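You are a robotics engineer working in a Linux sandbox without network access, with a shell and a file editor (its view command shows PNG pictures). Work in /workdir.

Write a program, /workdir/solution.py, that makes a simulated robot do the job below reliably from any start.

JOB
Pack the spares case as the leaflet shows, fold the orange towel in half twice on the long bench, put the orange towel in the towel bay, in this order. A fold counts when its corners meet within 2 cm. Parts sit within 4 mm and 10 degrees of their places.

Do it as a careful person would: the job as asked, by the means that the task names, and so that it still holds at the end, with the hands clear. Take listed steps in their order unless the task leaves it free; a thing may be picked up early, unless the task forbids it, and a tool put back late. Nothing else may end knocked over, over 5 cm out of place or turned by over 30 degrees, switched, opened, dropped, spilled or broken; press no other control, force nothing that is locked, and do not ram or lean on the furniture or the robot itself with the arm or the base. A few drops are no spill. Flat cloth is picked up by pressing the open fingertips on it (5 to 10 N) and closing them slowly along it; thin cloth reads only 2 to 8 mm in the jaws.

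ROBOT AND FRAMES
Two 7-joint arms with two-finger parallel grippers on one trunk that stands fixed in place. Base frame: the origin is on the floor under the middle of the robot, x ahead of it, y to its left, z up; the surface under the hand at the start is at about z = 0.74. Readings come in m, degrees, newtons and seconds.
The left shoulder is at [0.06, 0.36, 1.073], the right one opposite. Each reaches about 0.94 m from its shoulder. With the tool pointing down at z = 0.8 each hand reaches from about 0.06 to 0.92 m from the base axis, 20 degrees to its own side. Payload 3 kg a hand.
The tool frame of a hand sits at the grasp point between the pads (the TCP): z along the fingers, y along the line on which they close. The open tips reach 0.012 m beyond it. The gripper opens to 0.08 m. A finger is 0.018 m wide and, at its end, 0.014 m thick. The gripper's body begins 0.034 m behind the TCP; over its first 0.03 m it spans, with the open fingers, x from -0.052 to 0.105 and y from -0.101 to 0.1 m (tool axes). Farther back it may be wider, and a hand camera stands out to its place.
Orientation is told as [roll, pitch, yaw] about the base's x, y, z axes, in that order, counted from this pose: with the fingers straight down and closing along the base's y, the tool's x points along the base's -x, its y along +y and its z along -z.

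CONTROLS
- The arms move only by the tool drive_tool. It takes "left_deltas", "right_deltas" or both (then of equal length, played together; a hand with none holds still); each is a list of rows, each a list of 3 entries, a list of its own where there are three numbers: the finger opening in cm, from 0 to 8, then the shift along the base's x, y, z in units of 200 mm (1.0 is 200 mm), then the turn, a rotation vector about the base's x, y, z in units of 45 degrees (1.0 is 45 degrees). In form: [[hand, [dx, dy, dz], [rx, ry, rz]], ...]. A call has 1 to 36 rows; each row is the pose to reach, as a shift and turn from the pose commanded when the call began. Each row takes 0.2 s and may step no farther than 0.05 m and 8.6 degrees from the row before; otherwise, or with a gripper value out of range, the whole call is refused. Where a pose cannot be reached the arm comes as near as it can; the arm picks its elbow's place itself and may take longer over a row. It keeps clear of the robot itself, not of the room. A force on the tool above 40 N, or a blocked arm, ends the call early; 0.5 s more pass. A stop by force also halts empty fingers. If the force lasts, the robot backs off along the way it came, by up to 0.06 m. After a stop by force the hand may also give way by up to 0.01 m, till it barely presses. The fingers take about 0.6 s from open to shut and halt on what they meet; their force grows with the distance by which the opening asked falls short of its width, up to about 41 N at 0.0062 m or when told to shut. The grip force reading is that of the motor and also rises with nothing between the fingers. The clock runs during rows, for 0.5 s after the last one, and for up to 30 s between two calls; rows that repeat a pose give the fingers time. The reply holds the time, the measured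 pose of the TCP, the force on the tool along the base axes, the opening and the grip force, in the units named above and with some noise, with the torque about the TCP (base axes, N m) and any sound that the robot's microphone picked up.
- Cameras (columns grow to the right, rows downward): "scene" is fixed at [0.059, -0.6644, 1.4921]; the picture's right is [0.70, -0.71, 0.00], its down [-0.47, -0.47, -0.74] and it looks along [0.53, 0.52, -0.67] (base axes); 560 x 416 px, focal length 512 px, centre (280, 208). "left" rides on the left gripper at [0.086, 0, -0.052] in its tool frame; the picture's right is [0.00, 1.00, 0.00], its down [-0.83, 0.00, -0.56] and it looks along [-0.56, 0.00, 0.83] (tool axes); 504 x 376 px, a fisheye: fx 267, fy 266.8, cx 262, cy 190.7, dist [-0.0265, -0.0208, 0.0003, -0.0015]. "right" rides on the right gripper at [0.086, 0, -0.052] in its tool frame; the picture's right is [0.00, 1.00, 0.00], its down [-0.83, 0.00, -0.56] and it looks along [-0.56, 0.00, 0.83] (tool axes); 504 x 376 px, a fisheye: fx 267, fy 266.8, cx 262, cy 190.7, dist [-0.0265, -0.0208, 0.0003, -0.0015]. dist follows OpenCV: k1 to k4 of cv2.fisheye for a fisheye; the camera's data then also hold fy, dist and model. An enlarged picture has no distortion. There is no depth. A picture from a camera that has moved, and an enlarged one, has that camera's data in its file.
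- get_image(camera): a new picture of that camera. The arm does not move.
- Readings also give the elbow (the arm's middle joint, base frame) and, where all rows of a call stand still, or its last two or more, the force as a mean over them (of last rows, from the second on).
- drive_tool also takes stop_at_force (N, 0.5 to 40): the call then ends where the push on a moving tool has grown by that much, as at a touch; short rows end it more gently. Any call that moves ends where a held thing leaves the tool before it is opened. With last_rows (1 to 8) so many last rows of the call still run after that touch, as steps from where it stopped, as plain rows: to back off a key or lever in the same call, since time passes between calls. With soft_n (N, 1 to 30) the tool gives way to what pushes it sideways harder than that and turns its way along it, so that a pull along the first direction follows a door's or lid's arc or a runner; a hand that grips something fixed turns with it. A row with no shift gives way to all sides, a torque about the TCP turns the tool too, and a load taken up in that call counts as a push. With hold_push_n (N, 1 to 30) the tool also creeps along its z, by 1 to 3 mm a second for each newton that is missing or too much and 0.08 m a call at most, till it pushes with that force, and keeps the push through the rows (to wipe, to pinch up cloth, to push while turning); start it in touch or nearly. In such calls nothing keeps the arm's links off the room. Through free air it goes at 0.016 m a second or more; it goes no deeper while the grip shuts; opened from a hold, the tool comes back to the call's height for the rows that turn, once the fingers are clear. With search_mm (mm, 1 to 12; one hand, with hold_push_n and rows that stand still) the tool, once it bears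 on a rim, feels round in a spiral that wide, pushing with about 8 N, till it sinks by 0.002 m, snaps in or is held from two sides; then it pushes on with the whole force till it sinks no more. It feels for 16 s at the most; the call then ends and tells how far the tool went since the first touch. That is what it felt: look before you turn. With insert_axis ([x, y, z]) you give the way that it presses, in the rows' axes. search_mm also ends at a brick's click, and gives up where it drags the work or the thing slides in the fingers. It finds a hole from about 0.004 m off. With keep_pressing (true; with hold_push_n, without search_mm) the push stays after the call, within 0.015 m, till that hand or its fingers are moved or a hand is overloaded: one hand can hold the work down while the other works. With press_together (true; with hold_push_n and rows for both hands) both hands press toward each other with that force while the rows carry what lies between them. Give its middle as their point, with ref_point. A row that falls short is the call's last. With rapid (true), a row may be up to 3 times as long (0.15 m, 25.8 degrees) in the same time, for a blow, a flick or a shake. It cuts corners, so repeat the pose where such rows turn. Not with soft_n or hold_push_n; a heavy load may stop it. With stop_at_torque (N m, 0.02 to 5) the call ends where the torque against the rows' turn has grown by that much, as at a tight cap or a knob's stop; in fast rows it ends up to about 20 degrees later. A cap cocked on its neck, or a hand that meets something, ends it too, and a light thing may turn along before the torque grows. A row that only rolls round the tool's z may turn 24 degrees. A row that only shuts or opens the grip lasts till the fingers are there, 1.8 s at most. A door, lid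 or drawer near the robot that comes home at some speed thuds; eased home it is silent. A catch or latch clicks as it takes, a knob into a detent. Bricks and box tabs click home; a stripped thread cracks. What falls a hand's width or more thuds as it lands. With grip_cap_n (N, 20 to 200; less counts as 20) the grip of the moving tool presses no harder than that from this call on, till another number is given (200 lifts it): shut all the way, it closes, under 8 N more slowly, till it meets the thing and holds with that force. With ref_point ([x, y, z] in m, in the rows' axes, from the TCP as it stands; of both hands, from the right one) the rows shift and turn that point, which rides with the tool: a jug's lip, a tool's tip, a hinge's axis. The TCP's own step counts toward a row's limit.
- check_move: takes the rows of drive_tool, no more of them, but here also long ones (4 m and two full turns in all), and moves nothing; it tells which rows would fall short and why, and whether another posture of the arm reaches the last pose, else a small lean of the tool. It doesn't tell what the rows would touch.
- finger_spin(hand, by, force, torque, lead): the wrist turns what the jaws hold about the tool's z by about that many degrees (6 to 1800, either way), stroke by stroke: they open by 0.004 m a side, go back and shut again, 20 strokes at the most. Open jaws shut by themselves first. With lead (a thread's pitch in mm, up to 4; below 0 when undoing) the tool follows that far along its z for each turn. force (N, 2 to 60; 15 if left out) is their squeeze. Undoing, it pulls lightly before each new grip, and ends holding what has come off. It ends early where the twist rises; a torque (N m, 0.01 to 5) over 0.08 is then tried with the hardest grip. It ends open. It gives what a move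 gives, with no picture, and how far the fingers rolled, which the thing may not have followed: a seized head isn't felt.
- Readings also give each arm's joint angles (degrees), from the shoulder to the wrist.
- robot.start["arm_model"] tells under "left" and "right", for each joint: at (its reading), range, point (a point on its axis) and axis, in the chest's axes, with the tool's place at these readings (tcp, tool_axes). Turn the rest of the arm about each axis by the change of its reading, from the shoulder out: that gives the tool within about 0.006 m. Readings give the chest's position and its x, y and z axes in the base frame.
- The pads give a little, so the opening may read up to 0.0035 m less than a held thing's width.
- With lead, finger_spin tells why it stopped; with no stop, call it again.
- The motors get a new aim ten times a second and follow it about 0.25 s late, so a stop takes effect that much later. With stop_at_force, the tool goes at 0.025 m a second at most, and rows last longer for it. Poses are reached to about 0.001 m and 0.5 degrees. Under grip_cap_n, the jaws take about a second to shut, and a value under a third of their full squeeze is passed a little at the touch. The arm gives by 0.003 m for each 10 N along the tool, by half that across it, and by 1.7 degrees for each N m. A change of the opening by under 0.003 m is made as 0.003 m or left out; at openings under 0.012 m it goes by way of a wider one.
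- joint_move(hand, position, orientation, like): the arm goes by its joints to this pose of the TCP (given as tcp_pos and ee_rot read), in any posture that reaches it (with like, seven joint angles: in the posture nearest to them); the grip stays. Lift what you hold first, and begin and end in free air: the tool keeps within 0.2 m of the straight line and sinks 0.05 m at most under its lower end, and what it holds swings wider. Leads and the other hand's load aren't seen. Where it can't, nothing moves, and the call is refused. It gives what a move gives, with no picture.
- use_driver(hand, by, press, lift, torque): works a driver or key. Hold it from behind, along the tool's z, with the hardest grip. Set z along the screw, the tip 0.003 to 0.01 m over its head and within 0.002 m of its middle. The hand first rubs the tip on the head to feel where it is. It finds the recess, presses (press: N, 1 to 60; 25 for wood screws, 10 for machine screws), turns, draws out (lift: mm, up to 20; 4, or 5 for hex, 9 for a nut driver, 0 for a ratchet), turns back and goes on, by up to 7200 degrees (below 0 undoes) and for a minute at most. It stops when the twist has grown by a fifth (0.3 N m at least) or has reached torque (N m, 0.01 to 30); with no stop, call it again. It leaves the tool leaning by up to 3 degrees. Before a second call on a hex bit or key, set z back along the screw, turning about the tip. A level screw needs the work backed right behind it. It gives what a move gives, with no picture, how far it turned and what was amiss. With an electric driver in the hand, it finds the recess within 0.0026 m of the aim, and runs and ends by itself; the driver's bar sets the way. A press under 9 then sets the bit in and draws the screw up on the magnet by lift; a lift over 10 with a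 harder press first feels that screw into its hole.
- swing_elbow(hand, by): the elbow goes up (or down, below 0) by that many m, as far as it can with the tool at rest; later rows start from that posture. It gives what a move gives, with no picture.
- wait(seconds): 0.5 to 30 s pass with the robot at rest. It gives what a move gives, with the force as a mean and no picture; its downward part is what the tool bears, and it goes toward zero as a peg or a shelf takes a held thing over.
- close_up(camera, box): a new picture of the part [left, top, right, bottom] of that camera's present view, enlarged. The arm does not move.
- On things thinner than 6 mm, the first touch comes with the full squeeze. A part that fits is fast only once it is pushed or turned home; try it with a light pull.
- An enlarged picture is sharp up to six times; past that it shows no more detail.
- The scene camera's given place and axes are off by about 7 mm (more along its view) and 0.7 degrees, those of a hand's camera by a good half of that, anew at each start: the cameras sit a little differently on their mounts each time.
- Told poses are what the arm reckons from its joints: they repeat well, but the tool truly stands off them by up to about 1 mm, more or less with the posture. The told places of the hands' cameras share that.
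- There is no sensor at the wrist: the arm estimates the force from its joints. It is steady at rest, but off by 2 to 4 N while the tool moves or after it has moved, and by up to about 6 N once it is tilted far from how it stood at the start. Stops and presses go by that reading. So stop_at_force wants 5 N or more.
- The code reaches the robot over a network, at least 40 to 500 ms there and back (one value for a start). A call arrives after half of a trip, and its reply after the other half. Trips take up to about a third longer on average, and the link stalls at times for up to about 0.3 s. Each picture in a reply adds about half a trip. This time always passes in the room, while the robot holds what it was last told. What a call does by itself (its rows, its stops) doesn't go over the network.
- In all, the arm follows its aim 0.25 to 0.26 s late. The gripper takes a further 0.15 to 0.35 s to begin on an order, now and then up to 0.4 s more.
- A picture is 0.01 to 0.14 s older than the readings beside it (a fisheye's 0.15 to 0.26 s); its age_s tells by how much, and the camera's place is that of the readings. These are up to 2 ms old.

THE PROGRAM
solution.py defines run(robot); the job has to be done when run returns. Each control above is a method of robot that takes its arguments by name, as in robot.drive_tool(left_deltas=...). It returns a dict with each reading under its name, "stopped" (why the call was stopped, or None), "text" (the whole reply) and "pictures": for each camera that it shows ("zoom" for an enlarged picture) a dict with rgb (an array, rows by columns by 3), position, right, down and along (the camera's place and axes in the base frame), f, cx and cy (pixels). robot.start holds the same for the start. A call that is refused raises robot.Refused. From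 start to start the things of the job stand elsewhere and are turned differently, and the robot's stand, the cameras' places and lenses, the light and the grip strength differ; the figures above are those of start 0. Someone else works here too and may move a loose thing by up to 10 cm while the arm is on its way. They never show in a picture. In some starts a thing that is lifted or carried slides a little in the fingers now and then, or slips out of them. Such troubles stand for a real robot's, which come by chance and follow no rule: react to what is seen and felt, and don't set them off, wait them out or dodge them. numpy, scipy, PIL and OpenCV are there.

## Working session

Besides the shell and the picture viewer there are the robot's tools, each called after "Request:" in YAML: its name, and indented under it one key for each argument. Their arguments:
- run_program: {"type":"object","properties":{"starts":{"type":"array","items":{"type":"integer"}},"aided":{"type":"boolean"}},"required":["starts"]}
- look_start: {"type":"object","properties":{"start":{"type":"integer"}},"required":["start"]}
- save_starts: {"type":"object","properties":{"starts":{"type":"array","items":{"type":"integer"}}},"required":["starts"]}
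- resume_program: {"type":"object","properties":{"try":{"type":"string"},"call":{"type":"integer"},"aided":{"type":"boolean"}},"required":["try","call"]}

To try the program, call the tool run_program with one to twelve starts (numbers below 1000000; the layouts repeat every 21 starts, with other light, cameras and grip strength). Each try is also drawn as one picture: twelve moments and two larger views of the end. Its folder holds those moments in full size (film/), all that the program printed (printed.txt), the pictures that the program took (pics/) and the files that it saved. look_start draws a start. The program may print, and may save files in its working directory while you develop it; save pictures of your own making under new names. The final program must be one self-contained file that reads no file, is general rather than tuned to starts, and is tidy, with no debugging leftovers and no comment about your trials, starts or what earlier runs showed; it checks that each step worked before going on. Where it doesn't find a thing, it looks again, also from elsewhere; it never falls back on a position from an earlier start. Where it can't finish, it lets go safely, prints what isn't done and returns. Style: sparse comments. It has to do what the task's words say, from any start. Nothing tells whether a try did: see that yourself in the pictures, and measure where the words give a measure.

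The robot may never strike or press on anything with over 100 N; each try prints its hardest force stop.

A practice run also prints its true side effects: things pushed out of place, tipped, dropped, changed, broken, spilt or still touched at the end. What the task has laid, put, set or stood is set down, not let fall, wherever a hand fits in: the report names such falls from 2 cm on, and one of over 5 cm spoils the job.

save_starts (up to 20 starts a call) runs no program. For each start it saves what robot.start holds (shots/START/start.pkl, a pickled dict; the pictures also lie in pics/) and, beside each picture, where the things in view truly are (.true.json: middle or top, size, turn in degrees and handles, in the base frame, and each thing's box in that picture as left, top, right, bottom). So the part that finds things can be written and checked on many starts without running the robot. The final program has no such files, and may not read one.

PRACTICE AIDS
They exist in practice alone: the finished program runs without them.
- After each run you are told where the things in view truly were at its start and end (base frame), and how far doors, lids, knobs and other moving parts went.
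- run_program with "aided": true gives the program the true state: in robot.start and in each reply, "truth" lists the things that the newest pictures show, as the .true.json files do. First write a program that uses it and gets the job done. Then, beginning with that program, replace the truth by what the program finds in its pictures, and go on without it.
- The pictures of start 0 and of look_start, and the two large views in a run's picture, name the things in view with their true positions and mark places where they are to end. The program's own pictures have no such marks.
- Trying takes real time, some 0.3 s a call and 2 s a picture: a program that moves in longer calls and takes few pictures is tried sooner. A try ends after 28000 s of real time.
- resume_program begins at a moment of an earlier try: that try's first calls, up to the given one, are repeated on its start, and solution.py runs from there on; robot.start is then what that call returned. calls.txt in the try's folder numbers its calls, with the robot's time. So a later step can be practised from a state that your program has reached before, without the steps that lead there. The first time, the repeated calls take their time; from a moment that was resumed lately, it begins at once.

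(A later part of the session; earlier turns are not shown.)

```bash
cd /workdir && cat src/40_finding.py
```

```text
# ---------------------------------------------------------------- finding the parts

def weigh(view, site):
    """Give a view its evidence: for each pixel and material, from -1 (bare background) to 1 (that material)."""
    tone, floor = view.tone(), view.on_plane(BENCH)
    bench = site.bench.distance(floor) < -0.003
    top = site.board.distance(view.on_plane(BOARD_TOP))
    board = top < 0.001
    case = np.minimum(site.case.distance(floor), site.case.distance(view.on_plane(RIM + 0.003))) < 0.001
    foam = (np.abs(site.case.local(view.on_plane(FOAM)) - FOAM_MIDDLE)[..., :2] < FOAM_HALF).all(-1)
    leaflet = view.cover(*[site.leaflet_hull()] if site.leaflet else [])
    bare = bench & ~(case | leaflet | view.hidden)
    samples = (tone - board[..., None] * np.float32([-0.23, 0.27, 0.33]))[::4, ::4][bare[::4, ::4]]
    wood = site.wood[view.hand]
    samples = samples[norm(samples[:, :2] - wood[:2]) < 0.12]
    if len(samples) > 1000:
        wood = np.median(samples, axis=0)
    odds, light = classify(tone, wood), tone[..., 2] - float(wood[2])
    scale = view.focal[0] / norm(floor[view.shape[0] // 2, view.shape[1] // 2] - view.eye)
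    rough = ramp(np.sqrt(blur((light - blur(light, 0.002 * scale)) ** 2, 0.0012 * scale)), 0.03, 0.07)
    orange = odds["orange"] + odds["towel"]
    labels, _ = ndimage.label(orange > 0.5)
    towel = (labels > 0) & (np.bincount(labels.ravel())[labels] > 0.002 * scale ** 2)
    grey = odds["grey"] + odds["brown"] * ramp(-light, 0.6, 1.0)
    dark = grey * ramp(-light, 0.3, 0.6)
    shades = light[foam & (dark > 0.5) & ~view.hidden]
    darker = foam * ramp(np.percentile(shades, 65) - light, 0.12, 0.3) if len(shades) > 2000 else 0
    odds.update(orange=orange, black=dark * (1 + 0.7 * darker), white=grey * ramp(light, -0.45, -0.1),
                steel=grey * np.where(top > 0.005, 1, rough * (top < -0.005)))
    plain = grey * (1 - rough) * ramp(light, -0.35, 0)
    background = np.select(
        [towel, case, board, bench],
        [orange, odds["yellow"] + 0.7 * odds["brass"] + dark, plain, odds["wood"] + 0.5 * plain],
        odds["wood"] + odds["brown"] + odds["grey"])
    evidence = np.dstack([odds[name] - background if name != "hole" else 0 * light for name in MATERIALS])
    view.evidence = np.pad(np.float32(evidence * ~(leaflet | view.hidden)[..., None])[1:-1, 1:-1], ((1, 1), (1, 1), (0, 0)))
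    view.scale = scale
    trace_edges(view, scale)


def trace_edges(view, scale):
    """Give a view its edges, as vectors at twice their angle."""
    soft = blur(view.colour(), max(0.0004 * scale, 0.6))
    dy, dx = np.gradient(soft, axis=(0, 1)) / (0.12 + soft.mean(-1, keepdims=True))
    doubled = np.dstack([(dx ** 2 - dy ** 2).sum(-1), (2 * dx * dy).sum(-1)])
    view.edges = np.float32(doubled / (norm(doubled)[..., None] + min(0.03, 75 / scale) ** 2) * ~view.hidden[..., None])


def match(shape, centres, postures, views):
    """How well the colours bear out the shape, for each of its postures (rows) at each of their centres."""
    score, middle, weights = 0, centres.reshape(-1, 3).mean(0), 1e-6
    for view in views:
        if view.sees(view.project(middle[None]))[0]:
            areas = np.maximum(unit(view.eye - middle) @ postures @ shape.normals.T, 0)
            front = np.argsort(-areas, axis=1)[:, :len(shape.dots) // 2]
            dots = view.project(middle + np.einsum("nij,nkj->nki", postures, shape.dots[front]))
            shifts = view.project(centres) - view.project(middle)
            u, v = (np.int32(np.clip(dots[:, None, :, k] + shifts[..., k, None] + 0.5, 0, view.shape[1 - k] - 1))
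                    for k in (0, 1))
            evidence = view.evidence[v, u, shape.kinds[front][:, None]]
            score += np.einsum("nck,nk->nc", evidence, np.take_along_axis(areas, front, 1)) * view.scale
            weights += view.scale
    return score / weights / (norm(shape.normals).sum() / 4) + np.zeros(centres.shape[:2])


def contour(part, views, shifts=np.zeros((1, 3))):
    """How well the pictures' edges run along the part's outline, from -1 to 1, for some shifts of the part."""
    score, count = np.zeros(len(shifts)), 30
    for view in views:
        points, tangents = part.outline(view.eye)
        pixels = view.project(part.world(points))
        seen = view.sees(pixels)
        if seen.any():
            x, y = unit(view.project(part.world(points + 1e-4 * tangents)) - pixels)[seen].T
            moved = pixels[seen] + (view.project(part.centre + shifts) - view.project(part.centre))[:, None]
            score += (view.sample(view.edges, moved) * np.c_[y ** 2 - x ** 2, -2 * x * y]).sum((1, 2))
            count += seen.sum()
    return score / count


class Rest:
    """One way for a shape to rest: how likely it is, the height under it, its postures and what else must hold."""

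    def __init__(self, odds, level, postures, rule=lambda part: [], give=0.0012, sunk=0.0):
        self.odds, self.level, self.postures = odds, level, np.array(postures)
        self.rule, self.give, self.sunk = rule, give, sunk

    def prior(self, part):
        return np.r_[(part.bottom() - self.level) / self.give, self.rule(part)]


def rests(shape, spot, site):
    standing = [spin(yaw) for yaw in ([0] if shape.round else range(0, 180, 15))]
    inverted = [R @ lean(180) for R in standing]
    lying = [[spin(yaw) @ lean(90) @ spin(90) for yaw in range(first, first + 180, 15)] for first in (0, 180)]
    edge, seat, found = site.board.distance(spot), site.seat(shape), []

    def plumb(part):
        astray = site.board.distance(part.centre) * (1 if part.bottom() > BENCH + 0.004 else -1)
        return np.r_[part.axis[:2] / 0.01, max(astray, 0) / 0.002]

    def propped(part):
        foot = part.world(-shape.height / 2 * UP)
        return [np.cross(out, part.axis)[2] / 0.1,
                (at(foot - site.board.distance(foot) * out, BOARD_TOP) - foot) @ part.axis / 0.001]

    def seated(part):
        return np.r_[part.axis[:2] / 0.01, (part.centre - seat.centre)[:2] / 0.002]

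    if norm((spot - seat.centre)[:2]) < shape.radius + 0.01:
        found.append(Rest(-0.05, FLOOR, [seat.axes], seated, sunk=FOAM + 0.001))
    for level in [BENCH] * int(edge > -0.02 and site.case.distance(spot) > -0.005) + [BOARD_TOP] * int(edge < 0.02):
        aside = 0.1 * (level > BENCH)
        found += [Rest(0, level, standing, plumb), Rest(-0.1 - aside, level, inverted, plumb)]
        found += [Rest(-0.05 - aside, level, half, lambda part: [part.axis[2] / 0.15]) for half in lying]
        if not shape.round:
            on_edge = [spin(yaw) @ lean(72) for yaw in range(0, 360, 15)]
            found.append(Rest(-0.12 - aside, level, on_edge, lambda part: [part.axis[2] / 0.1 - 3, part.axes[2, 1] / 0.1]))
    if abs(edge) < 0.035 and shape.r[:3].max() > 0.012:
        out = unit([site.board.distance(spot + step) - edge for step in np.eye(3) * 1e-3])
        found.append(Rest(-0.06, BENCH, [turn(np.radians(18) * np.cross(UP, out)) @ R for R in standing], propped))
    if site.case.distance(spot) < 0.01 or norm(site.towel - spot).min(initial=1) < 0.05:
        leaning = [turn(np.radians(30) * bearing(yaw)) @ R for yaw in range(0, 360, 45) for R in standing[::2]]
        foam = site.case.distance(spot) < 0 and site.case.local(spot)[1] < -0.01
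        found += [Rest(-0.15, level, postures, give=0.008, sunk=FOAM * foam) for level in (FLOOR, FOAM, RIM + 0.005)
                  for postures in (standing + leaning, inverted, *lying)[:2 if foam and level == FLOOR else 4]]
    return found


def clues(shape, site, views, middle, reach, count):
    """Places where the views agree on the shape's telling colour."""
    steps = np.arange(-reach, reach, 0.004)
    grid = np.stack(np.meshgrid(middle[0] + steps, middle[1] + steps, BENCH + np.arange(0.008, 0.075, 0.011)), -1)
    total, sights = 0, 0
    for view in views:
        pixels = view.project(grid)
        image = blur(view.evidence[..., MATERIALS.index(shape.key)].clip(0, 1), 0.004 * view.scale)
        total += view.sample(image, pixels.reshape(len(steps), -1, 2)).reshape(grid.shape[:3])
        sights += view.sees(pixels.reshape(len(steps), -1, 2)).reshape(grid.shape[:3])
    mean = total / np.maximum(sights, min(len(views), 2.5)) * (site.bench.distance(grid) < 0.03)
    peaks = (mean == ndimage.maximum_filter(mean, (9, 9, 13))) & (mean > max(0.12, 0.3 * mean.max()))
    return grid[peaks][np.argsort(-mean[peaks])[:count]]


def guess(shape, clue, rest, views):
    """The pose at rest that has the shape's telling colour near a clue and matches best."""
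    key = shape.dots[shape.kinds == MATERIALS.index(shape.key)].mean(0)
    heights = np.array([shape.depth(axes) for axes in rest.postures])
    centres = (clue - rest.postures @ key) * [1, 1, 0] + (rest.level + heights)[:, None] * UP
    for reach, count in ((max(0.012, 0.35 * shape.height), 7), (0.004, 5)):
        options = centres[:, None] + offsets(reach, count)
        score = match(shape, options, rest.postures, views)
        centres = options[np.arange(len(options)), score.argmax(1)]
    dim, found = shape.key == "black" and rest.sunk > 0, []
    shifts = offsets(0.024, 41) if shape.key == "steel" else offsets(0.01, 15) if dim else offsets(0.005, 11)
    for best in np.argsort(-score.max(1))[:9 if dim else 1]:
        part = Part(shape, centres[best], rest.postures[best], rest.sunk)
        fits = contour(part, views, shifts) + 0.4 * match(shape, part.centre + shifts[None], part.axes[None], views)[0]
        found.append((fits.max() + rest.odds, part.moved(np.r_[shifts[fits.argmax()], 0, 0, 0])))
    return max(found, key=lambda option: option[0])


def settle(part, rest, views, reaches):
    part = snap_part(Part(part.shape, part.centre, part.axes, rest.sunk), views, reaches, rest.prior)
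    if part.shape.key == "blue" and part.tilt() > 100:
        part.axes, part.axis = part.axes @ lean(180), -part.axis
    part.rest, part.match = rest, match(part.shape, part.centre[None, None], part.axes[None], views)[0, 0]
    part.contour = contour(part, views)[0]
    part.score = part.contour + 0.4 * part.match + rest.odds - 0.01 * norm(rest.prior(part)) ** 2
    return part


def believable(part):
    if part.shape.key == "black" and part.sunk:
        return part.contour > 0.32 and part.match > -0.2
    return part.score - part.rest.odds > (0.3 if part.shape.key == "steel" else 0.5)


def find_part(shape, site, views, middle, reach):
    """The best pose of a shape near a point, or None."""
    spots, seat = list(clues(shape, site, views, middle, reach, 12 if shape.key == "steel" else 4)), site.seat(shape)
    spots += [seat.centre] * int(shape.key == "black" and norm(seat.centre - middle) < reach)
    options = [(*guess(shape, spot, rest, views), rest) for spot in spots for rest in rests(shape, spot, site)]
    options.sort(key=lambda option: -option[0])
    parts = [settle(part, rest, views, [0.004, 0.002, 0.0015])
             for score, part, rest in options[:5] if score > options[0][0] - 0.3]
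    others = [other for other in site.parts.values() if other.shape is not shape]
    parts = [part for part in parts if believable(part)
             and not any(shape.holds(part.local(other.skin()), -0.003).any() for other in others if part.sunk)]
    return max(parts, key=lambda part: part.score, default=None)


def confirm(part, site, views):
    """The part fitted anew about where it should be, or None if it is not there."""
    def unlike(rest):
        return abs(angle(rest.postures[0][:, 2], UP) - part.tilt()) / 8 + norm(rest.prior(part))

    found = settle(part, min(rests(part.shape, part.centre, site), key=unlike), views, [0.004, 0.002, 0.0015, 0.001])
    return found if believable(found) else None


def orient(part, view):
    """Turn the insert or the battery end for end if the face in sight says so: on their tops the metal ends 6 mm out."""
    end = np.sign((view.eye - part.centre) @ part.axis)
    face = part.world(end * part.shape.height / 2 * UP)
    if part.shape.key not in TWO_FACED or angle(view.eye - face, end * part.axis) > 62:
        return part
    t = np.radians(np.arange(0, 360, 10))
    spots = face + (offsets(0.0028, 15)[:, None] + np.multiply.outer(
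        [0.0053, 0.0066, 0.0072, 0.0081], np.c_[np.cos(t), np.sin(t), 0 * t])[:, None]) @ part.axes.T
    pixels = view.project(spots)
    if view.sees(pixels).mean() < 0.9:
        return part
    rings = view.sample(view.tone()[..., 1], pixels).mean(-1)
    top = (rings[1] - rings[0]).max() + (rings[2] - rings[0]).max() - (rings[3] - rings[1]).max() > 0.55
    return part if top == (end > 0) else Part(part.shape, part.centre, part.axes @ lean(180), part.sunk)


def fit_held(part, view, squeeze):
    """Fit a part between the jaws, where it may have slid or swung; None if it is not there."""
    p, R = view.tool
    scale = 1 - (1 - squeeze) * np.abs(R[:, 1] @ part.axes).round()
    part = Part(part.shape, part.centre, part.axes * scale)
    trace_edges(view, view.focal[0] / norm(part.centre - view.eye))
    level = np.cross(R[:, 1], UP)
    shifts = np.array([x * level - z * UP for x in np.arange(-0.006, 0.0061, 0.001)
                       for z in np.arange(-0.004, 0.02, 0.0008)])
    options = []
    for degrees in range(-40, 41, 8):
        swung = part.carried((p, R), (p, turn(np.radians(degrees) * R[:, 1]) @ R))
        score = contour(swung, [view], shifts) - 0.003 * abs(degrees) - 5 * norm(shifts) - 25 * np.abs(shifts @ level)
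        options.append((score.max(), swung.moved(np.r_[shifts[score.argmax()], 0, 0, 0])))

    def refine(start, give):
        def gripped(found):
            shift = found.world(part.local(p)) - p
            return np.r_[(found.centre - p) @ R[:, 1] / 0.0005, R[:, 1] @ (found.axes - part.axes) / 0.015,
                         shift @ level / (0.0004 + 0.0015 * (R[:, 2] @ level) ** 2) / give ** 0.25,
                         shift[2] / 0.002 / give, (found.axis - part.axis) / 0.012 / give]

        found = snap_part(start, [view], [0.003, 0.002, 0.0015, 0.001, 0.0007], gripped)
        found.contour = contour(found, [view])[0]
        return found

    stayed = refine(part, 1)
    starts = [stayed] + [start for _, start in sorted(options, key=lambda option: -option[0])[:2]]
    found = max((refine(start, 16) for start in starts), key=lambda found: found.contour)
    if norm(stayed.skin() - part.skin()).max() < 0.0025 and stayed.contour > found.contour - 0.12:
        found = stayed
    # One picture shows a swing poorly, so some of it is discounted.
    swung = swing(part.axis, found.axis)
    axes = turn(-unit(swung) * min(norm(swung) / 2, 0.1)) @ (found.axes / scale)
    return Part(part.shape, found.centre, axes) if found.contour > 0.25 else None


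def masked(view, parts, target=None):
    """A view without the pixels that parts cover; given a target, only the other parts before it count."""
    view = copy.copy(view)
    for part in parts:
        if not target or (part.shape is not target.shape
                          and norm((part.centre - view.eye)[:2]) < norm((target.centre - view.eye)[:2])):
            rings = part.shape.rings * 1.06
            pieces = [part.world(rings[i:i + 2].reshape(-1, 3)) for i in range(len(rings) - 1)]
            view.hidden = view.hidden | view.cover(*pieces)
    return view


def explain(part, views, edges=False):
    """Take the colours, and maybe the edges, that a found part accounts for away from the others."""
    for view in views:
        area = blur(view.cover(part.world(part.shape.rings.reshape(-1, 3))), 0.002 * view.scale) > 0.08
        view.evidence[area] = np.minimum(view.evidence[area], 0)
        view.edges[area & edges] = 0
```

```bash
cd /workdir && sed -n 252,280p src/70_towel.py && ls runs | tail -45 | tr '\n' ' ' && cat exp_full.py exp_g1.py exp_t31.py && cat tmp/e2.py
```

```text
            rig.move(hand, *stops[-3:], stop_at_force=10)
        self.place = at(rig.pose(hand)[0], BENCH) - 0.17 * way * (rig.opening(hand) > 0.0015)
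        self.release([hand], 0.045)

    # Spreading

    def edge_holds(self, cloth):
        """Pairs of spots on one edge of the towel, most promising first, with the length of cloth between them."""
        plans = []
        for a, b in itertools.permutations([corner for corner in cloth.corners if corner.score > 0.12], 2):
            chord = b.point - a.point
            if 0.13 < norm(chord) < EDGE + 0.025:
                skew = max(angle(a.ways[0], chord), angle(b.ways[1], -chord))
                promise = np.sqrt(a.score * b.score) * (0.6 + norm(chord) / EDGE) / (1 + (skew / 50) ** 2)
                plans.append((promise, [a.hold(0), b.hold(1)], EDGE - 2 * INSET))
        for corner, k in itertools.product(cloth.corners, (0, 1)):
            length = min(corner.lengths[k], EDGE)
            if length > 0.135:
                end = corner.point + (length - 0.02) * corner.ways[k]
                end = cloth.outline[norm(cloth.outline - end).argmin()]
                along = unit(end - corner.point)
                spot = end + 0.03 * np.cross(UP, along) * (1 - 2 * k)
                holds = [corner.hold(k), (spot, -along)][::1 - 2 * k]
                plans.append((corner.score * length / EDGE, holds, 0))
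        plans = [(promise * 0.5 ** sum(self.misses(spot) for spot, _ in holds), holds, span)
                 for promise, holds, span in plans]
        return [plan[1:] for plan in sorted(plans, key=lambda plan: -plan[0]) if plan[0] > 0.12]

    def misses(self, spot, reach=0.025):
093_start0 093_start20 094_start9 095_start9 096_start9 097_start9 098_start9 099_start13 099_start19 099_start3 099_start9 100_start9 101_start9 102_start9 103_start11 103_start16 103_start17 103_start18 103_start2 103_start5 103_start6 103_start7 104_start16 105_start21 105_start22 105_start24 105_start25 105_start29 105_start30 105_start31 105_start33 105_start34 105_start35 106_start43 106_start45 106_start46 106_start50 106_start51 106_start53 106_start54 106_start55 106_start56 106_start57 106_start59 106_start60 _run=run
LIMIT=1700
_get=Spy.__getattr__
def _limited(s,name):
    if s.__dict__.get('time',0)>LIMIT: raise SystemExit('dev limit')
    return _get(s,name)
Spy.__getattr__=_limited
def run(robot):
    robot=spy(robot)
    try: _run(robot)
    finally: verdict(); log('END towel',_tc(),'t',robot.time,'real',time.time()-T0)
LIMIT=1100
_get=Spy.__getattr__
def _limited(s,name):
    if s.__dict__.get('time',0)>LIMIT: raise SystemExit('dev limit')
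    return _get(s,name)
Spy.__getattr__=_limited
_ft,_pa=Towel.fold_twice,Towel.put_away
Towel.fold_twice=lambda s,tol: _ft(s,.025)
Towel.put_away=lambda s,c,t,tol: _pa(s,c,t,0)
_run=run
def run(robot):
    import resource
    robot=spy(robot)
    try: _run(robot)
    finally: verdict(); log('END towel',_tc(),'t',robot.time,'real',time.time()-T0,'rss',resource.getrusage(0).ru_maxrss,'started',time.strftime('%H:%M',time.gmtime(T0)))
LIMIT=800
_get=Spy.__getattr__
def _limited(s,name):
    if s.__dict__.get('time',0)>LIMIT: raise SystemExit('dev limit')
    return _get(s,name)
Spy.__getattr__=_limited
_pa=Towel.put_away
def _pa2(s,cloth,tips,tol):
    r=_pa(s,cloth,tips,tol)
    if r:
        log('SUCCESS t=%.0f'%SPY[0].time); c=s.look(4); t=s.stack_tips(c,tips,0,FLOOR-BENCH); s.unfold(c,t[3])
    return False
Towel.put_away=_pa2
def run(robot):
    robot=spy(robot)
    try:
        rig=Rig(robot); calibrate(rig); site=look_round(rig,find_site); packer=Packer(rig,site); packer.survey()
        log('stowed',fold_and_stow(rig,site,packer))
    finally: log('END towel',_tc(),'t',robot.time,'real',time.time()-T0)
import re,glob,sys
for d in sorted(glob.glob('/workdir/runs/'+sys.argv[1]+'_*')):
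    L=open(d+'/log.txt').read().split('\n'); s=''; 
    for l in L:
        m=re.search(r'LOOK (\d) t=(\d+).*TRUE d \[(.*?)\]',l)
        if m:
            k=m.group(1); D=list(map(int,m.group(3).split()))
            s+=('\n   ' if k!='1' and s[-1:]!='\n' and last=='1' else '')+(' [%s]'%k if k!='1' else ' FLAT' if D[0]>250 else ' .'); last=k
        elif 'lift ' in l and 'ph ' not in l and '[(' in l:
            s+=' '+('' if 'True' in l else '!')+'/'.join('%.1f'%(g*1000) for h,q,g in eval(l[l.index('[('):]))
        elif '  ARC' in l: s+=' F'
        elif 'SUCCESS' in l: s+=' **OK**'
        elif 'TROUBLE' in l or 'EXCEPTION' in l: s+=' <%s>'%l[6:70]
        elif 'SHORT' in l: s+=' short'
        elif 'lay to' in l and 'span 0.00' in l: s+='t'
        elif 'STRIP' in l or 'STACK' in l: s+='(%s)'%'>'.join(re.findall(r'gap ([\d.]+)',l))
    print(d[-12:],s)
```

```bash
cd /workdir && cat src/00_core.py | sed -n 150,448p
```

```text
        return self.maps["colour"]

    def tone(self):
        """Log ratios of red and of blue to green, and log brightness."""
        if "tone" not in self.maps:
            r, g, b = cv2.split(np.log(self.colour() + 0.02))
            self.maps["tone"] = cv2.merge([r - g, b - g, (r + g + b) / 3])
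        return self.maps["tone"]

    def cover(self, *hulls):
        """The pixels within the convex hulls of sets of points."""
        mask = np.zeros(self.shape, np.uint8)
        for points in hulls:
            if ((points - self.eye) @ self.axes[:, 2]).min() > 0.005:
                cv2.fillConvexPoly(mask, cv2.convexHull(np.int32(self.project(points).clip(-9e3, 9e3))), 1)
        return mask > 0

    def sees(self, pixels, border=2):
        return self.inside(pixels, border) & (self.sample(self.hidden.view(np.uint8), pixels) == 0)


# ---------------------------------------------------------------- the arms

def box_corners(low, high):
    return np.array(list(itertools.product(*zip(low, high))))


def hand_boxes(opening):
    """The gripper as boxes (low corner, high corner) in the tool frame; the four of the fingers come first."""
    g = opening / 2
    return np.array([
        [[-0.009, g, -0.012], [0.009, g + 0.0155, TIP]],
        [[-0.009, -g - 0.0155, -0.012], [0.009, -g, TIP]],
        [[-0.011, g + 0.004, -0.036], [0.011, g + 0.027, -0.010]],
        [[-0.011, -g - 0.027, -0.036], [0.011, -g - 0.004, -0.010]],
        [[-0.021, -0.103, -0.070], [0.021, 0.103, -0.034]],
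        [[-0.032, -0.105, -0.130], [0.032, 0.105, -0.065]],
        [[-0.052, -0.018, -0.086], [-0.020, 0.018, -0.044]],
        [[0.076, -0.016, -0.087], [0.101, 0.016, -0.054]],
        [[0.076, -0.016, -0.087], [0.113, 0.016, -0.068]],
        [[0.020, -0.008, -0.102], [0.085, 0.008, -0.070]],
        [[-0.050, -0.050, -0.290], [0.050, 0.050, -0.110]],
        [[-0.066, -0.090, -0.160], [0.066, 0.090, -0.115]],
    ])


def hand_gaps(p, R, opening, points):
    """For stacks of poses: how far each box of the hand is from the nearest of some points."""
    points = points[norm(points - p.mean(0)) < 0.32 + norm(p - p.mean(0)).max()]
    boxes = hand_boxes(opening)
    if not len(points):
        return np.ones((len(p), len(boxes)))
    local = np.float32((points - p[:, None]) @ R)
    gaps = []
    for low, high in np.float32(boxes):
        x, y, z = (np.maximum(low[k] - local[..., k], local[..., k] - high[k]) for k in range(3))
        outside = np.sqrt(np.maximum(x, 0) ** 2 + np.maximum(y, 0) ** 2 + np.maximum(z, 0) ** 2)
        gaps.append((outside + np.minimum(np.maximum(np.maximum(x, y), z), 0)).min(1))
    return np.array(gaps).T


def hide_hand(view):
    p, R = view.tool
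    g = view.opening / 2
    pad = box_corners([-0.0095, g - 0.0007, -0.007], [0.0095, g + 0.0157, TIP])
    link = np.r_[box_corners([-0.01, g + 0.007, -0.007], [0.01, g + 0.017, -0.005]),
                 box_corners([-0.012, g + 0.017, -0.026], [0.012, g + 0.028, -0.021])]
    root = box_corners([-0.012, g + 0.011, -0.04], [0.012, g + 0.028, -0.021])
    body = [box_corners([-0.025, y, -0.06], [0.024, y + 0.03, -0.033]) for y in np.arange(-0.105, 0.1, 0.03)]
    pieces = [piece * [1, side, 1] for piece in (pad, link, root) for side in (1, -1)] + body
    view.hidden = view.cover(*[piece @ R.T + p for piece in pieces])


def posture(hand, p, R):
    """Wrist, elbow and joints 5 to 7 of an arm with its elbow up, for stacks of tool poses."""
    shoulder = SHOULDER[hand]
    upper, fore = 0.3266, 0.3928
    z = R[..., 2]
    flange = p - 0.207 * z
    out = unit((flange - shoulder) * [1, 1, 0])
    offset = unit(np.cross(z, np.cross(out, UP)))
    for _ in range(8):
        wrist = flange - 0.088 * offset
        span = norm(wrist - shoulder)
        line = unit(wrist - shoulder)
        across = unit(np.cross(UP, line))
        over = np.cross(line, across)
        s = np.clip(span, 0.1, upper + fore - 1e-3)
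        a = np.arccos((upper ** 2 + s ** 2 - fore ** 2) / (2 * upper * s))[..., None]
        b = np.arccos((fore ** 2 + s ** 2 - upper ** 2) / (2 * fore * s))[..., None] + 0.2116
        forearm = np.cos(b) * line - np.sin(b) * over
        offset = unit(offset + unit(forearm - np.sum(forearm * z, -1, keepdims=True) * z))
    elbow = shoulder + upper * (np.cos(a) * line + np.sin(a) * over)
    hinge = np.cross(offset, z)
    q7 = np.degrees(np.arctan2(np.sum(offset * R[..., 1], -1), -np.sum(offset * R[..., 0], -1)))
    return wrist, elbow, span, angle(hinge, across), angle(forearm, z), wrap(SIDE[hand] * -q7 + 45) - 45


def strain(hand, p, R, nearest=0.3):
    """How awkward tool poses are for an arm: 0 is easy, 1 and more is out of reach."""
    wrist, _, span, q5, q6, q7 = posture(hand, p, R)
    return np.max([(span - 0.62) / 0.09, 1 + (nearest - span) / 0.1, (q5 - 45) / 70, (29 - q6) / 32, (q6 - 115) / 40,
                   (np.abs(q7 + 45) - 115) / 42, 6 - norm(wrist - SHOULDER[OTHER[hand]]) / 0.05, 0 * span], axis=0)


def arms_apart(left, right):
    """The room between the forearms and wrists of the two arms, for stacks of their tool poses."""
    t = np.linspace(0, 1, 7)[:, None]
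    links = []
    for hand, (p, R) in zip(SIDE, (left, right)):
        wrist, elbow, tip, z = (v[..., None, :] for v in (*posture(hand, p, R)[:2], p, R[..., 2]))
        links.append(np.concatenate([elbow + t * (wrist - elbow), tip - (0.14 + 0.12 * t) * z], -2))
    return norm(links[0][..., None, :] - links[1][..., None, :, :]).min((-1, -2)) - 0.11


def leaning(hand, p, R, degrees):
    """Tool axes with the fingers leaning away from the shoulder, which stretches the reach."""
    axis = np.cross(unit((p - SHOULDER[hand]) * [1, 1, 0]), UP)
    return turn(np.radians(degrees) * axis) @ R


def eased(hand, p, R, limit=0.7):
    """The tool's axes, leaning no more than the reach calls for."""
    leans = np.array(sorted(range(-24, 40, 3), key=abs))
    options = leaning(hand, p, R, leans[:, None])
    load = strain(hand, np.tile(p, (len(options), 1)), options)
    return options[np.argmin(np.maximum(load, limit) + 0.003 * np.abs(leans))]


def viewpoint(hand, eye, target, yaw):
    """The easiest tool pose, turned little from a yaw, with the camera at an eye and facing a target; and its cost."""
    yaws = np.arange(0, 360, 15)
    R = np.array([turn(swing(tool(y) @ SIGHT, target - eye)) @ tool(y) for y in yaws])
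    p = eye - R @ LENS
    cost = np.maximum(strain(hand, p, R), 0.5) + 0.001 * np.abs(wrap(yaws - yaw)) + 0.004 * angle(R[..., 2], -UP)
    return (p[cost.argmin()], R[cost.argmin()]), cost.min()


def route(hand, start, end, t):
    """Poses at the fractions t of the way between two, turning so that the wrist stays within its range."""
    (yaw0, tilt0), (yaw1, tilt1) = yaw_and_tilt(start[1]), yaw_and_tilt(end[1])
    middle0, middle1 = (heading(p - SHOULDER[hand]) - 45 * SIDE[hand] for p in (start[0], end[0]))
    wound0, wound1 = SIDE[hand] * (posture(hand, *map(np.array, zip(start, end)))[-1] + 45)
    sweep = (wound1 + wrap(yaw1 - middle1 - wound1)) - (wound0 + wrap(yaw0 - middle0 - wound0)) + wrap(middle1 - middle0)
    if abs(sweep) > 335 and norm((end[0] - start[0])[:2]) < 0.1:
        sweep = wrap(sweep)
    t = np.asarray(t)[:, None]
    R = turn(tilt0 + t * (tilt1 - tilt0)) @ turn(np.radians(yaw0 + t * sweep) * UP) @ DOWNWARD
    return start[0] + t * (end[0] - start[0]), R


def rows_needed(hand, start, end):
    _, R = route(hand, start, end, np.linspace(0, 1, 13))
    turning = np.degrees(norm(Rotation.from_matrix(R[1:] @ R[:-1].transpose(0, 2, 1)).as_rotvec())).max() * 12
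    return max(norm(end[0] - start[0]) / 0.048, turning / 8.2)


class Rig:
    """The robot's controls in terms of poses in the base frame."""

    def __init__(self, robot):
        self.robot = robot
        self.now = robot.start
        self.asked = {hand: 0.08 for hand in SIDE}
        self.mount = {hand: np.zeros(6) for hand in SIDE}
        self.lens = {}
        for hand in SIDE:
            data = robot.start["pictures"][hand]
            p, R = self.pose(hand)
            local = {key: R.T @ data[key] for key in ("right", "down", "along")}
            self.lens[hand] = View({**data, **local, "position": R.T @ (data["position"] - p)})

    def pose(self, hand):
        R = Rotation.from_euler("xyz", self.now[hand + "_ee_rot"], degrees=True).as_matrix() @ DOWNWARD
        return np.array(self.now[hand + "_tcp_pos"], float), R

    def opening(self, hand):
        return self.now[hand + "_opening"]

    def wait(self, seconds):
        self.now = self.robot.wait(seconds=seconds)

    def drive(self, rows, **options):
        """Play rows of (position, axes, opening) for one or both hands; returns why they were stopped, if they were."""
        count = len(next(iter(rows.values())))
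        for first in range(0, count, 36):
            deltas = {}
            for hand, poses in rows.items():
                p0, R0 = poses[first - 1][:2] if first else self.pose(hand)
                deltas[hand + "_deltas"] = [
                    [float(np.clip(g * 100, 0, 8)), ((p - p0) / 0.2).tolist(),
                     (np.degrees(turn_between(R0, R)) / 45).tolist()] for p, R, g in poses[first:first + 36]]
                self.asked[hand] = poses[first:first + 36][-1][2]
            try:
                self.now = self.robot.drive_tool(**deltas, **options)
            except self.robot.Refused as refusal:
                raise Trouble(f"a move was refused ({refusal})") from None
            if self.now["stopped"] or "out of reach" in self.now["text"]:
                return self.now["stopped"] or "out of reach"
        return None

    def move_both(self, stops, grip=None, pace=1.0, rest=0, **options):
        """Move hands through as many stops each, in step."""
        rows = {hand: [] for hand in stops}
        paths = [[self.pose(hand), *stops[hand]] for hand in stops]
        for legs in zip(*[list(zip(path, path[1:])) for path in paths]):
            count = int(max(rows_needed(hand, *leg) for hand, leg in zip(stops, legs)) / pace) + 1
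            for hand, leg in zip(stops, legs):
                g = self.asked[hand] if grip is None else grip
                rows[hand] += [(p, R, g) for p, R in zip(*route(hand, *leg, np.arange(1, count + 1) / count))]
        return self.drive({hand: poses + poses[-1:] * rest for hand, poses in rows.items()}, **options)

    def move(self, hand, *stops, **options):
        return self.move_both({hand: stops}, **options)

    def go(self, stops, **options):
        """Like move_both, for free air: a move that is cut short is an error."""
        stopped = self.move_both(stops, **options)
        if stopped:
            raise Trouble(f"a move was cut short ({stopped})")

    def over(self, hand, height=SAFE):
        p, R = self.pose(hand)
        return at(p, max(p[2], height)), R

    def park(self, *hands):
        """Take empty hands up and out to their sides, with the elbows up."""
        homes = {hand: (np.array([0.4, 0.63 * SIDE[hand], 1.05]), tool(0)) for hand in hands}
        away = [hand for hand in hands if self.miss(hand, *homes[hand]) > 0.02]
        if away and self.move_both({hand: [self.over(hand), homes[hand]] for hand in away}):
            for hand in away:
                self.move(hand, self.over(hand))
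                self.move(hand, homes[hand])
        for hand in away:
            bent = np.abs(self.now[hand + "_joint angles"])[[2, 4]].max() > 65
            if (bent or self.miss(hand, *homes[hand]) > 0.02) and not self.unwind(hand, *homes[hand]):
                raise Trouble(f"the {hand} arm cannot be parked")

    def unwind(self, hand, p, R):
        """Go by the joints to a pose, with the elbow up and a little outward; whether the arm could."""
        wrist, *_, q7 = posture(hand, p, R)
        like = [-SIDE[hand] * heading(wrist - SHOULDER[hand]) - 24, 30, 22, 115, -20, 40, q7 + 14]
        angles = Rotation.from_matrix(R @ DOWNWARD).as_euler("xyz", degrees=True)
        try:
            self.now = self.robot.joint_move(hand=hand, position=p.tolist(), orientation=angles.tolist(),
                                             like=[float(q) for q in like])
        except self.robot.Refused:
            return False
        return True

    def untwist(self, hand):
        """Put an empty arm right if its wrist has got wound the other way round."""
        if abs(self.now[hand + "_joint angles"][6] - posture(hand, *self.pose(hand))[-1]) > 100:
            self.move(hand, self.over(hand))
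            p = self.pose(hand)[0] + 0.03 * UP
            self.unwind(hand, p, tool(heading(p - SHOULDER[hand])))

    def gather(self, poses, grip):
        """Bring both hands near some poses, a little to their own sides, with the elbows out of each other's way."""
        spots = {hand: at(p, SAFE + 0.02) + [0, 0.07 * SIDE[hand], 0] for hand, (p, _) in poses.items()}
        wide = {hand: (p, eased(hand, p, poses[hand][1])) for hand, p in spots.items()}
        self.move_both({hand: [self.over(hand), wide[hand]] for hand in SIDE}, grip)
        for hand in SIDE:
            if not 3 < self.now[hand + "_joint angles"][2] < 70 or self.miss(hand, *wide[hand]) > 0.02:
                self.unwind(hand, *wide[hand])

    def set_grip(self, hands, openings, **options):
        return self.drive({hand: [(*self.pose(hand), g) for g in openings] for hand in hands}, **options)

    def miss(self, hand, p, R):
        """How far the hand is from a pose, in m, with a degree counted as a millimetre."""
        p0, R0 = self.pose(hand)
        return max(norm(p - p0), np.degrees(norm(turn_between(R0, R))) / 1000)

    def face(self, hand, eye, target, yaw=None):
        """Bring an empty hand's camera to an eye, or as near as the arm reaches."""
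        self.untwist(hand)
        pose, _ = viewpoint(hand, eye, target, yaw_and_tilt(self.pose(hand)[1])[0] if yaw is None else yaw)
        stopped = self.move(hand, self.over(hand), pose, grip=0.08, rest=2)
        if stopped == "out of reach":
            self.wait(0.5)
        elif stopped:
            raise Trouble(f"a move was cut short ({stopped})")

    def look(self, hand, centre=None, radius=None):
        """A picture from a hand's camera: the whole of it, or enlarged about a point."""
        p, R = self.pose(hand)
        if centre is None:
            data = self.robot.get_image(camera=hand)["pictures"][hand]
        else:
            lens = self.lens[hand]
            local = R.T @ (centre - p)
            half = int(np.clip(lens.focal[0] * np.arctan(radius / norm(local - lens.eye)), 42, 150))
            u, v = np.clip(lens.project(local), half, np.array(lens.shape[::-1]) - half).astype(int).tolist()
            data = self.robot.close_up(camera=hand, box=[u - half, v - half, u + half, v + half])["pictures"]["zoom"]
        view = View(data, self.mount[hand])
        view.hand, view.tool, view.opening = hand, (p, R), self.opening(hand)
        hide_hand(view)
        return view
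```

```bash
cd /workdir && cat packlog.py | head -120; python3 tmp/e2.py 106
```

```text
import re
def _tr(shape):
    t=[t for n,t in SPY[0].T.items() if n.endswith(shape.name)]
    return t[0] if t else None
def _d(part):
    if not part: return None
    t=_tr(part.shape); s='%s c%s tilt %.1f'%(part.shape.name,np.round(part.centre,4),part.tilt())
    if hasattr(part,'rest'): s+=' sc %.2f con %.2f m %.2f odds %.2f'%(part.score,part.contour,part.match,part.rest.odds)
    s+=' sup %.2f'%part.support
    if t: s+=' | err %s ttilt %s'%(np.round((part.centre-t['centre'])*1000,1),t['tilt'])
    return s
def _wrap(owner,name,after,before=None):
    f=getattr(owner,name) if owner else globals()[name]
    def g(*a,**k):
        if before: before(*a,**k)
        try: r=f(*a,**k)
        except Trouble as e:
            log('TROUBLE in',name,':',e); raise
        except Exception as e:
            import traceback; log('EXCEPTION in',name,traceback.format_exc()[-600:]); raise
        if after: after(r,*a,**k)
        return r
    setattr(owner,name,g) if owner else globals().__setitem__(name,g)
PARTS=open('parts.pkl','wb')
def _keep(kind,part,views):
    if part: pickle.dump((kind,part.shape.name,part.centre,part.axes,[v.n for v in views]),PARTS); PARTS.flush()
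_wrap(None,'settle',lambda r,p,rest,views,reaches: (log('  confirm',_d(r)),_keep('confirm',r,views)) if len(reaches)==4 else None)
_wrap(None,'find_part',lambda r,sh,site,views,*a: (log('  find',sh.name,_d(r)),_keep('find',r,views)))
_wrap(None,'fit_held',lambda r,p,v,k: log('  held None') if not r else (log('  held',_d(r),'shift(tool)',np.round((r.centre-p.centre)@v.tool[1]*1000,1),'swing %.1f'%angle(r.axis,p.axis),'con %.2f'%contour(r,[v])[0]),_keep('held',r,[v])))
def _slab(r,slab,*a,**k):
    t=SPY[0].T.get('yellow spares case')
    if slab.half[0]==CASE_HALF[0]: log('  case sup %.2f'%r[1],'shift',np.round((r[0].world(FOAM_MIDDLE)-slab.world(FOAM_MIDDLE))[:2]*1000,1),'%.2f'%(r[0].yaw-slab.yaw),t and np.round((r[0].centre-t['centre'])[:2]*1000,1))
_wrap(None,'snap_slab',_slab)
def _mv(m,site,terrain,part,*a):
    if not m: return log('PLAN none',_d(part))
    log('PLAN t=%.0f'%SPY[0].time,part.shape.name,m.hand,'cost %.2f'%m.cost,'hold',np.round(m.hold.p[0]*1000+[0,0,part.shape.height*500]),'pitch %.0f'%(angle(m.hold.R[0][:,2],-UP)*np.sign(m.hold.R[0][2,0])),'w %.1f'%(m.hold.width[0]*1000),'case' if m.goals.in_case else 'bench',np.round(m.pose[0],3),np.round(m.goal[0],3))
_wrap(None,'plan_move',_mv)
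_wrap(Packer,'lower',lambda r,s,h,*a,**k: (r or s.rig.now['stopped']) and log('  lower left %.1f'%(r*1000),s.rig.now[h+'_wrist_force'],(s.rig.now['stopped'] or '')[:70]))
_wrap(Packer,'pick',lambda r,s,p,t,m: log('  picked' if r else '  not picked','%.1f'%(s.rig.opening(m.hand)*1000)))
_wrap(Packer,'place',lambda r,s,*a: log('  placed',_d(r)))
_wrap(Packer,'search',None,lambda s,sh: log('SEARCH',sh.name))
_wrap(Packer,'pack',lambda r,s,sh: log('PACKED' if sh in s.packed else 'FAILED',sh.name,'t=%.0f'%SPY[0].time))
_wrap(Packer,'feel_in',lambda r,s,h,pose: log('  FEEL left %.1f'%(r*1000),np.round((s.rig.pose(h)[0]-pose[0])*1000,1),s.rig.now[h+'_wrist_force'],s.rig.now['stopped'],[l for l in s.rig.now['text'].split('\n') if not re.match(r'(left|right|time|chest)[_ ]',l)]))
_wrap(Packer,'inspect',lambda r,s: (log('INSPECTED',[x.name for x in s.unpacked()],'t=%.0f'%SPY[0].time),verdict()),lambda s: log('INSPECT'))
_wrap(None,'orient',lambda r,p,v: r is not p and log('  FLIPPED',p.shape.name))
def _tc():
    t=SPY[0].T.get('orange towel')
    if not t: return ''
    C=np.array(t['own_corners']); D=np.sort(norm(C[:,None,:2]-C[:,:2])[np.triu_indices(4,1)])*1000
    return 'TRUE d %s z %s'%(np.round(D).astype(int),np.round((C[:,2]-BENCH)*1000).astype(int))
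def _lk(c,s,layers=1):
    q,stray=c.quad(); log('LOOK',layers,'t=%.0f'%SPY[0].time,np.round(c.centre[:2],3),'sides',np.round(norm(q-np.roll(q,1,0))*1000).astype(int),'stray %.0f'%(stray*1000),_tc())
_wrap(Towel,'look',_lk)
for _n in ('spread_by_edge','spread_by_tip','in_bay','put_away'): _wrap(Towel,_n,lambda r,*a,_n=_n,**k: log(' ',_n,r))
_wrap(Towel,'lay_end',lambda r,s,sense,span,w,l,*a: log('  lay to',np.round(r[0]-(l/2-.028)*bearing(r[1]-90*sense),3)[:2],round(r[1]),'sense',sense,'span %.2f'%span))
_wrap(Towel,'find_home',lambda r,s: log('HOME',r))
_wrap(Towel,'plan_folds',lambda r,s,c,o: sys._getframe(2).f_code.co_name=='spread' and log('  plan cost %.2f'%r[0],'way',round(heading(r[1][1].mean(0)-c.mean(0))),'end',round(heading(r[1][1][0]-r[1][1][1]))))
IDX=[None]
def _C(): return np.array(SPY[0].T['orange towel']['own_corners']) if 'orange towel' in SPY[0].T else None
def _uv(s,d): return np.round(np.asarray(d)@s.ways.T*1000).astype(int).tolist()
def _spr(r,s):
    C=_C()
    if C is not None:
        lo=r[1]; a,a2=norm(C-lo[:,None]).argmin(1); rest=[k for k in range(4) if k not in (a,a2)]; b,b2=sorted(rest,key=lambda k: norm(C[k]-C[a])); IDX[0]=[a,b,b2,a2],C
        log('  FLAT sil-true',np.round((lo-C[[a,a2]])[:,:2]*1000).astype(int).tolist())
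_wrap(Towel,'spread',_spr)
def _mm(a): return np.round(np.asarray(a)*1000).astype(int).tolist()
def _st(r,s,c,lo):
    t=''
    if IDX[0] and _C() is not None: k,C0=IDX[0]; T=_C()[k]@s.ways.T; t='TRUE %s A moved %s err %s'%(_mm([T[1]-T[0],T[2]-T[3]]),_mm(T[[0,3]]-C0[k][[0,3]]@s.ways.T),_mm(r-T))
    AIM[0]=s.folded(r); log('  STRIP est',_mm([r[1]-r[0],r[2]-r[3]]),'gap %.1f'%(s.gap(AIM[0])*1000),t)
_wrap(Towel,'strip_tips',_st)
AIM=[None]
def _tt(r,s,c,tips,fixed,level):
    t=''
    if IDX[0] and _C() is not None: T=_C()[IDX[0][0]]@s.ways.T; t="TRUE %s gap %.1f"%(_mm(T[1:]-T[0]),s.gap(T,0)*1000)+(" A'-aim %s A moved %s"%(_mm(T[3]-tips[3]),_mm(T[0]-tips[0])) if fixed else '')
    log('  STACK est',_mm(r[1:]-r[0]),'gap %.1f %.1f'%(s.gap(r,0)*1000,s.gap(r)*1000),t)
_wrap(Towel,'stack_tips',_tt)
_wrap(Towel,'lift',lambda r,s,poses,*a: log('  lift',r,[(h[0],np.round(poses[h][0][:2],3).tolist(),s.rig.opening(h) if r else GR[h]) for h in poses]))
_wrap(Towel,'fold_twice',lambda r,s,*a: log('FOLDED' if r else 'FOLD FAILED','t=%.0f'%SPY[0].time))
def verdict():
    T=SPY[0].T; t=T.get('yellow spares case')
    if not t: return
    c=Slab(t['centre'],t['yaw'],CASE_HALF); out=[]
    for sh in SHAPES:
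        p=_tr(sh)
        if p: out.append('%s %.1f/%d'%(sh.name.split()[0][:4]+sh.name.split()[-1][:2],norm(c.local(np.array(p['centre']))-at(sh.pocket,FLOOR+sh.height/2))*1000,p['tilt']))
    log('END',*out)
_unw=Rig.unwind
def _unw2(s,h,p,R):
    q=s.now[h+'_joint angles']; t=SPY[0].time; r=_unw(s,h,p,R); log('  unwind',h,r,np.round(q).astype(int),'->',np.round(s.now[h+'_joint angles']).astype(int),'%.1fs'%(SPY[0].time-t)); return r
Rig.unwind=_unw2
_drv=Rig.drive
def _drv2(s,rows,**o):
    r=_drv(s,rows,**o)
    if r=='out of reach': log('  SHORT',sys._getframe(2).f_code.co_name,re.findall(r'(\w+) hand out of reach.*?\((row.*?degrees)',s.now['text']))
    return r
Rig.drive=_drv2
PHASE=[None]
_to=Towel.turn_over
def _to2(s,nip,arcs):
    C=_C()
    if C is not None and IDX[0]:
        PHASE[0]=s,C; h,(p,R)=list(arcs.items())[0]
        log('  ARC',[h[0] for h in arcs],'camera v %.0f'%(R[0][:,0]@s.ways[1]),'pitch %.0f'%(90-angle(R[0][:,0],UP)),'roll %.0f'%angle(R[0][:,1],R[-1][:,1]))
    try: return _to(s,nip,arcs)
    finally: PHASE[0]=None
Towel.turn_over=_to2
_drv3=Rig.drive
def _drv4(s,rows,**o):
    r=_drv3(s,rows,**o)
    if PHASE[0] and len(rows)==1:
        tw,C0=PHASE[0]; k=IDX[0][0]; D=(_C()-C0)[k]@tw.ways.T; h=list(rows)[0]; T=(_C()[k]-s.pose(h)[0])@tw.ways.T
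        f=sys._getframe(2).f_code.co_name
        if s.pose(h)[0][2]<.88: log('    ph',f[:9],'A',_mm(D[0]),'B',_mm(D[1]),"| tcp->B'",_mm(T[2]),"A'",_mm(T[3]),'z',_mm(_C()[k][:,2]-BENCH),'g %.1f'%(s.opening(h)*1000),'tcp z %.0f'%((s.pose(h)[0][2]-BENCH)*1000),(r or '')[:30])
    return r
Rig.drive=_drv4

GR={}
_rel=Towel.release
/106_start43  . 4.5t . 3.5/3.5 . 4.3/4.0 FLAT 4.5/4.3 FLAT 4.5/4.5 FLAT 4.0/5.0 FLAT 4.3/5.0 FLAT 4.3/8.5t . !4.3/0.0 . 4.5/6.5 FLAT F 4.5/4.7
    [2](19.0) 4.5/5.7 FLAT F 5.0/4.5
    [2](26.6)
/106_start45  . 3.0t . 4.6t . 4.2/10.3t . 6.1t . 4.2t . 5.3/6.1 . 4.2/6.5 . 3.8/4.9 FLAT 3.8/4.2 FLAT F 6.5/6.1
    [2](15.4) F 8.7 [4](16.2>17.5) 16.3 [4](15.3>15.1) **OK** [4](15.3>15.1) 3.4t . !5.3/0.0
/106_start46  . 6.4t . 4.1t . 4.3t . 3.2/4.2 . 4.4/4.0 FLAT 4.1/4.0 FLAT F 4.4/4.0
    [2](45.6) !8.6/0.0 . 8.4/4.3t . 4.4t . 7.7/4.1 FLAT 3.8/4.0 FLAT F 3.9/6.2
    [2](60.9) 4.2/4.2 .
/106_start50  . 4.6t . 4.6/4.4 short . 4.6/4.6 . 4.8/4.6 . 9.9/4.6t . 4.8t . 4.6/4.6 . 3.7/4.6 FLAT F 6.7/5.1
    [2](16.6) F 8.7 [4](28.6>17.7) !8.7 !8.5 12.6t . 12.6/8.3 shortt . 8.0t . 7.6/4.4 short . 4.4/4.6
/106_start51  . 8.9t . 4.3/4.2 FLAT F 4.6/4.5
    [2](14.0) F 7.9 [4](18.9>17.5) 17.4 [4](15.5>14.6) **OK** [4](16.4>14.6) !10.5 !10.3 10.0t . !0.8/4.3 . 8.3/4.2 . 4.3t . 4.3/3.7 . 4.3/4.0 FLAT F 4.6/4.3
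    [2](25.6) 8.3/8.7t
/106_start53  . 7.3t . 4.6/4.6 FLAT F 6.3/6.6
    [2](20.5) 9.5/5.9t . 4.6t . short short short !0.0/0.0 . 4.2/6.3 . 4.2/4.2 FLAT F 6.3/4.9
    [2](14.0) F 8.0 [4](22.0>23.2) !13.3 [4](22.0>25.3) 4.2t . 4.6/4.6 FLAT F 6.3/4.6
    [2](18.6) F 9.1 [4](22.7>24.1) 2.4t . 6.6t
/106_start54  . 8.1t . 4.4t . 4.1t . 4.4t short short . 3.3t . !0.0 . !0.0 . !0.0 . !0.0 . 4.8t . 8.1t . 4.1/7.0 FLAT F 4.8/4.4
    [2](32.3) 4.1/4.4 FLAT 3.7/4.4 FLAT F 4.4/4.4
    [2](24.0) !4.4/0.0 .
/106_start55  . 4.6t . 4.4t . 4.4t . 3.6/4.2 . 4.6/2.6 . 4.3/4.2 FLAT F 3.8/4.0
    [2](14.4) F 8.5 [4](17.0>17.5) 17.9 [4](16.4>16.1) **OK** [4](16.4>16.1) 4.6t . 4.6/4.2 . 5.2/4.2 FLAT F 4.6/4.6
    [2](13.0) F 9.4 [4](15.2>15.0) 16.6 [4](16.9>16.3) **OK** [4](15.2>16.3) 4.0t .
/106_start56  . 4.2t . 4.6t . 7.6t . 4.3t . 4.3t . 4.3/4.2 . 4.2/3.4 FLAT !0.0/4.3 FLAT 4.3t . 4.3t . 4.3/3.2 . 7.2/6.7 . 4.6/4.5 . 4.6/4.3 . 4.3/4.2
/106_start57  . 4.3t . 4.3/4.1 FLAT 4.3/4.1 FLAT F 4.3/4.3
    [2](13.2) F 7.1 [4](16.4>16.3) 16.7 [4](20.6>16.6) 4.3t . 6.5/6.1 . 4.1/4.3 short short FLAT 4.9/4.3 FLAT 4.4/4.1 FLAT 4.9/4.1 FLAT 3.9/4.3 FLAT 4.3/4.3 FLAT
/106_start59  . 3.8t . !0.0/4.3 . 6.0/4.3 . 4.6t . 3.6/6.2 . 5.3/3.6 FLAT F 4.3/4.3
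    [2](17.3) F 7.7 [4](13.0>17.5) 19.0 [4](14.2>15.5) **OK** [4](13.7>15.5) !0.0 4.6t . 3.6t . !0.0 . 4.1t . 3.4/4.3 FLAT F 6.5/6.2
    [2](14.1) F 12.2 [4](83.4>203.1)
/106_start60  . 4.6t . 5.4t . 3.0/4.4t . !0.0/5.8 . !0.0/3.6 . !0.0/4.2 . 4.2t . 6.6t . !0.0/3.6 . !0.0/4.8 . !0.0/6.0 . !0.0/7.0 . 8.0t . 4.2/4.4 . 4.4/4.0 FLAT F 4.2/5.6
    [2](42.1)
```

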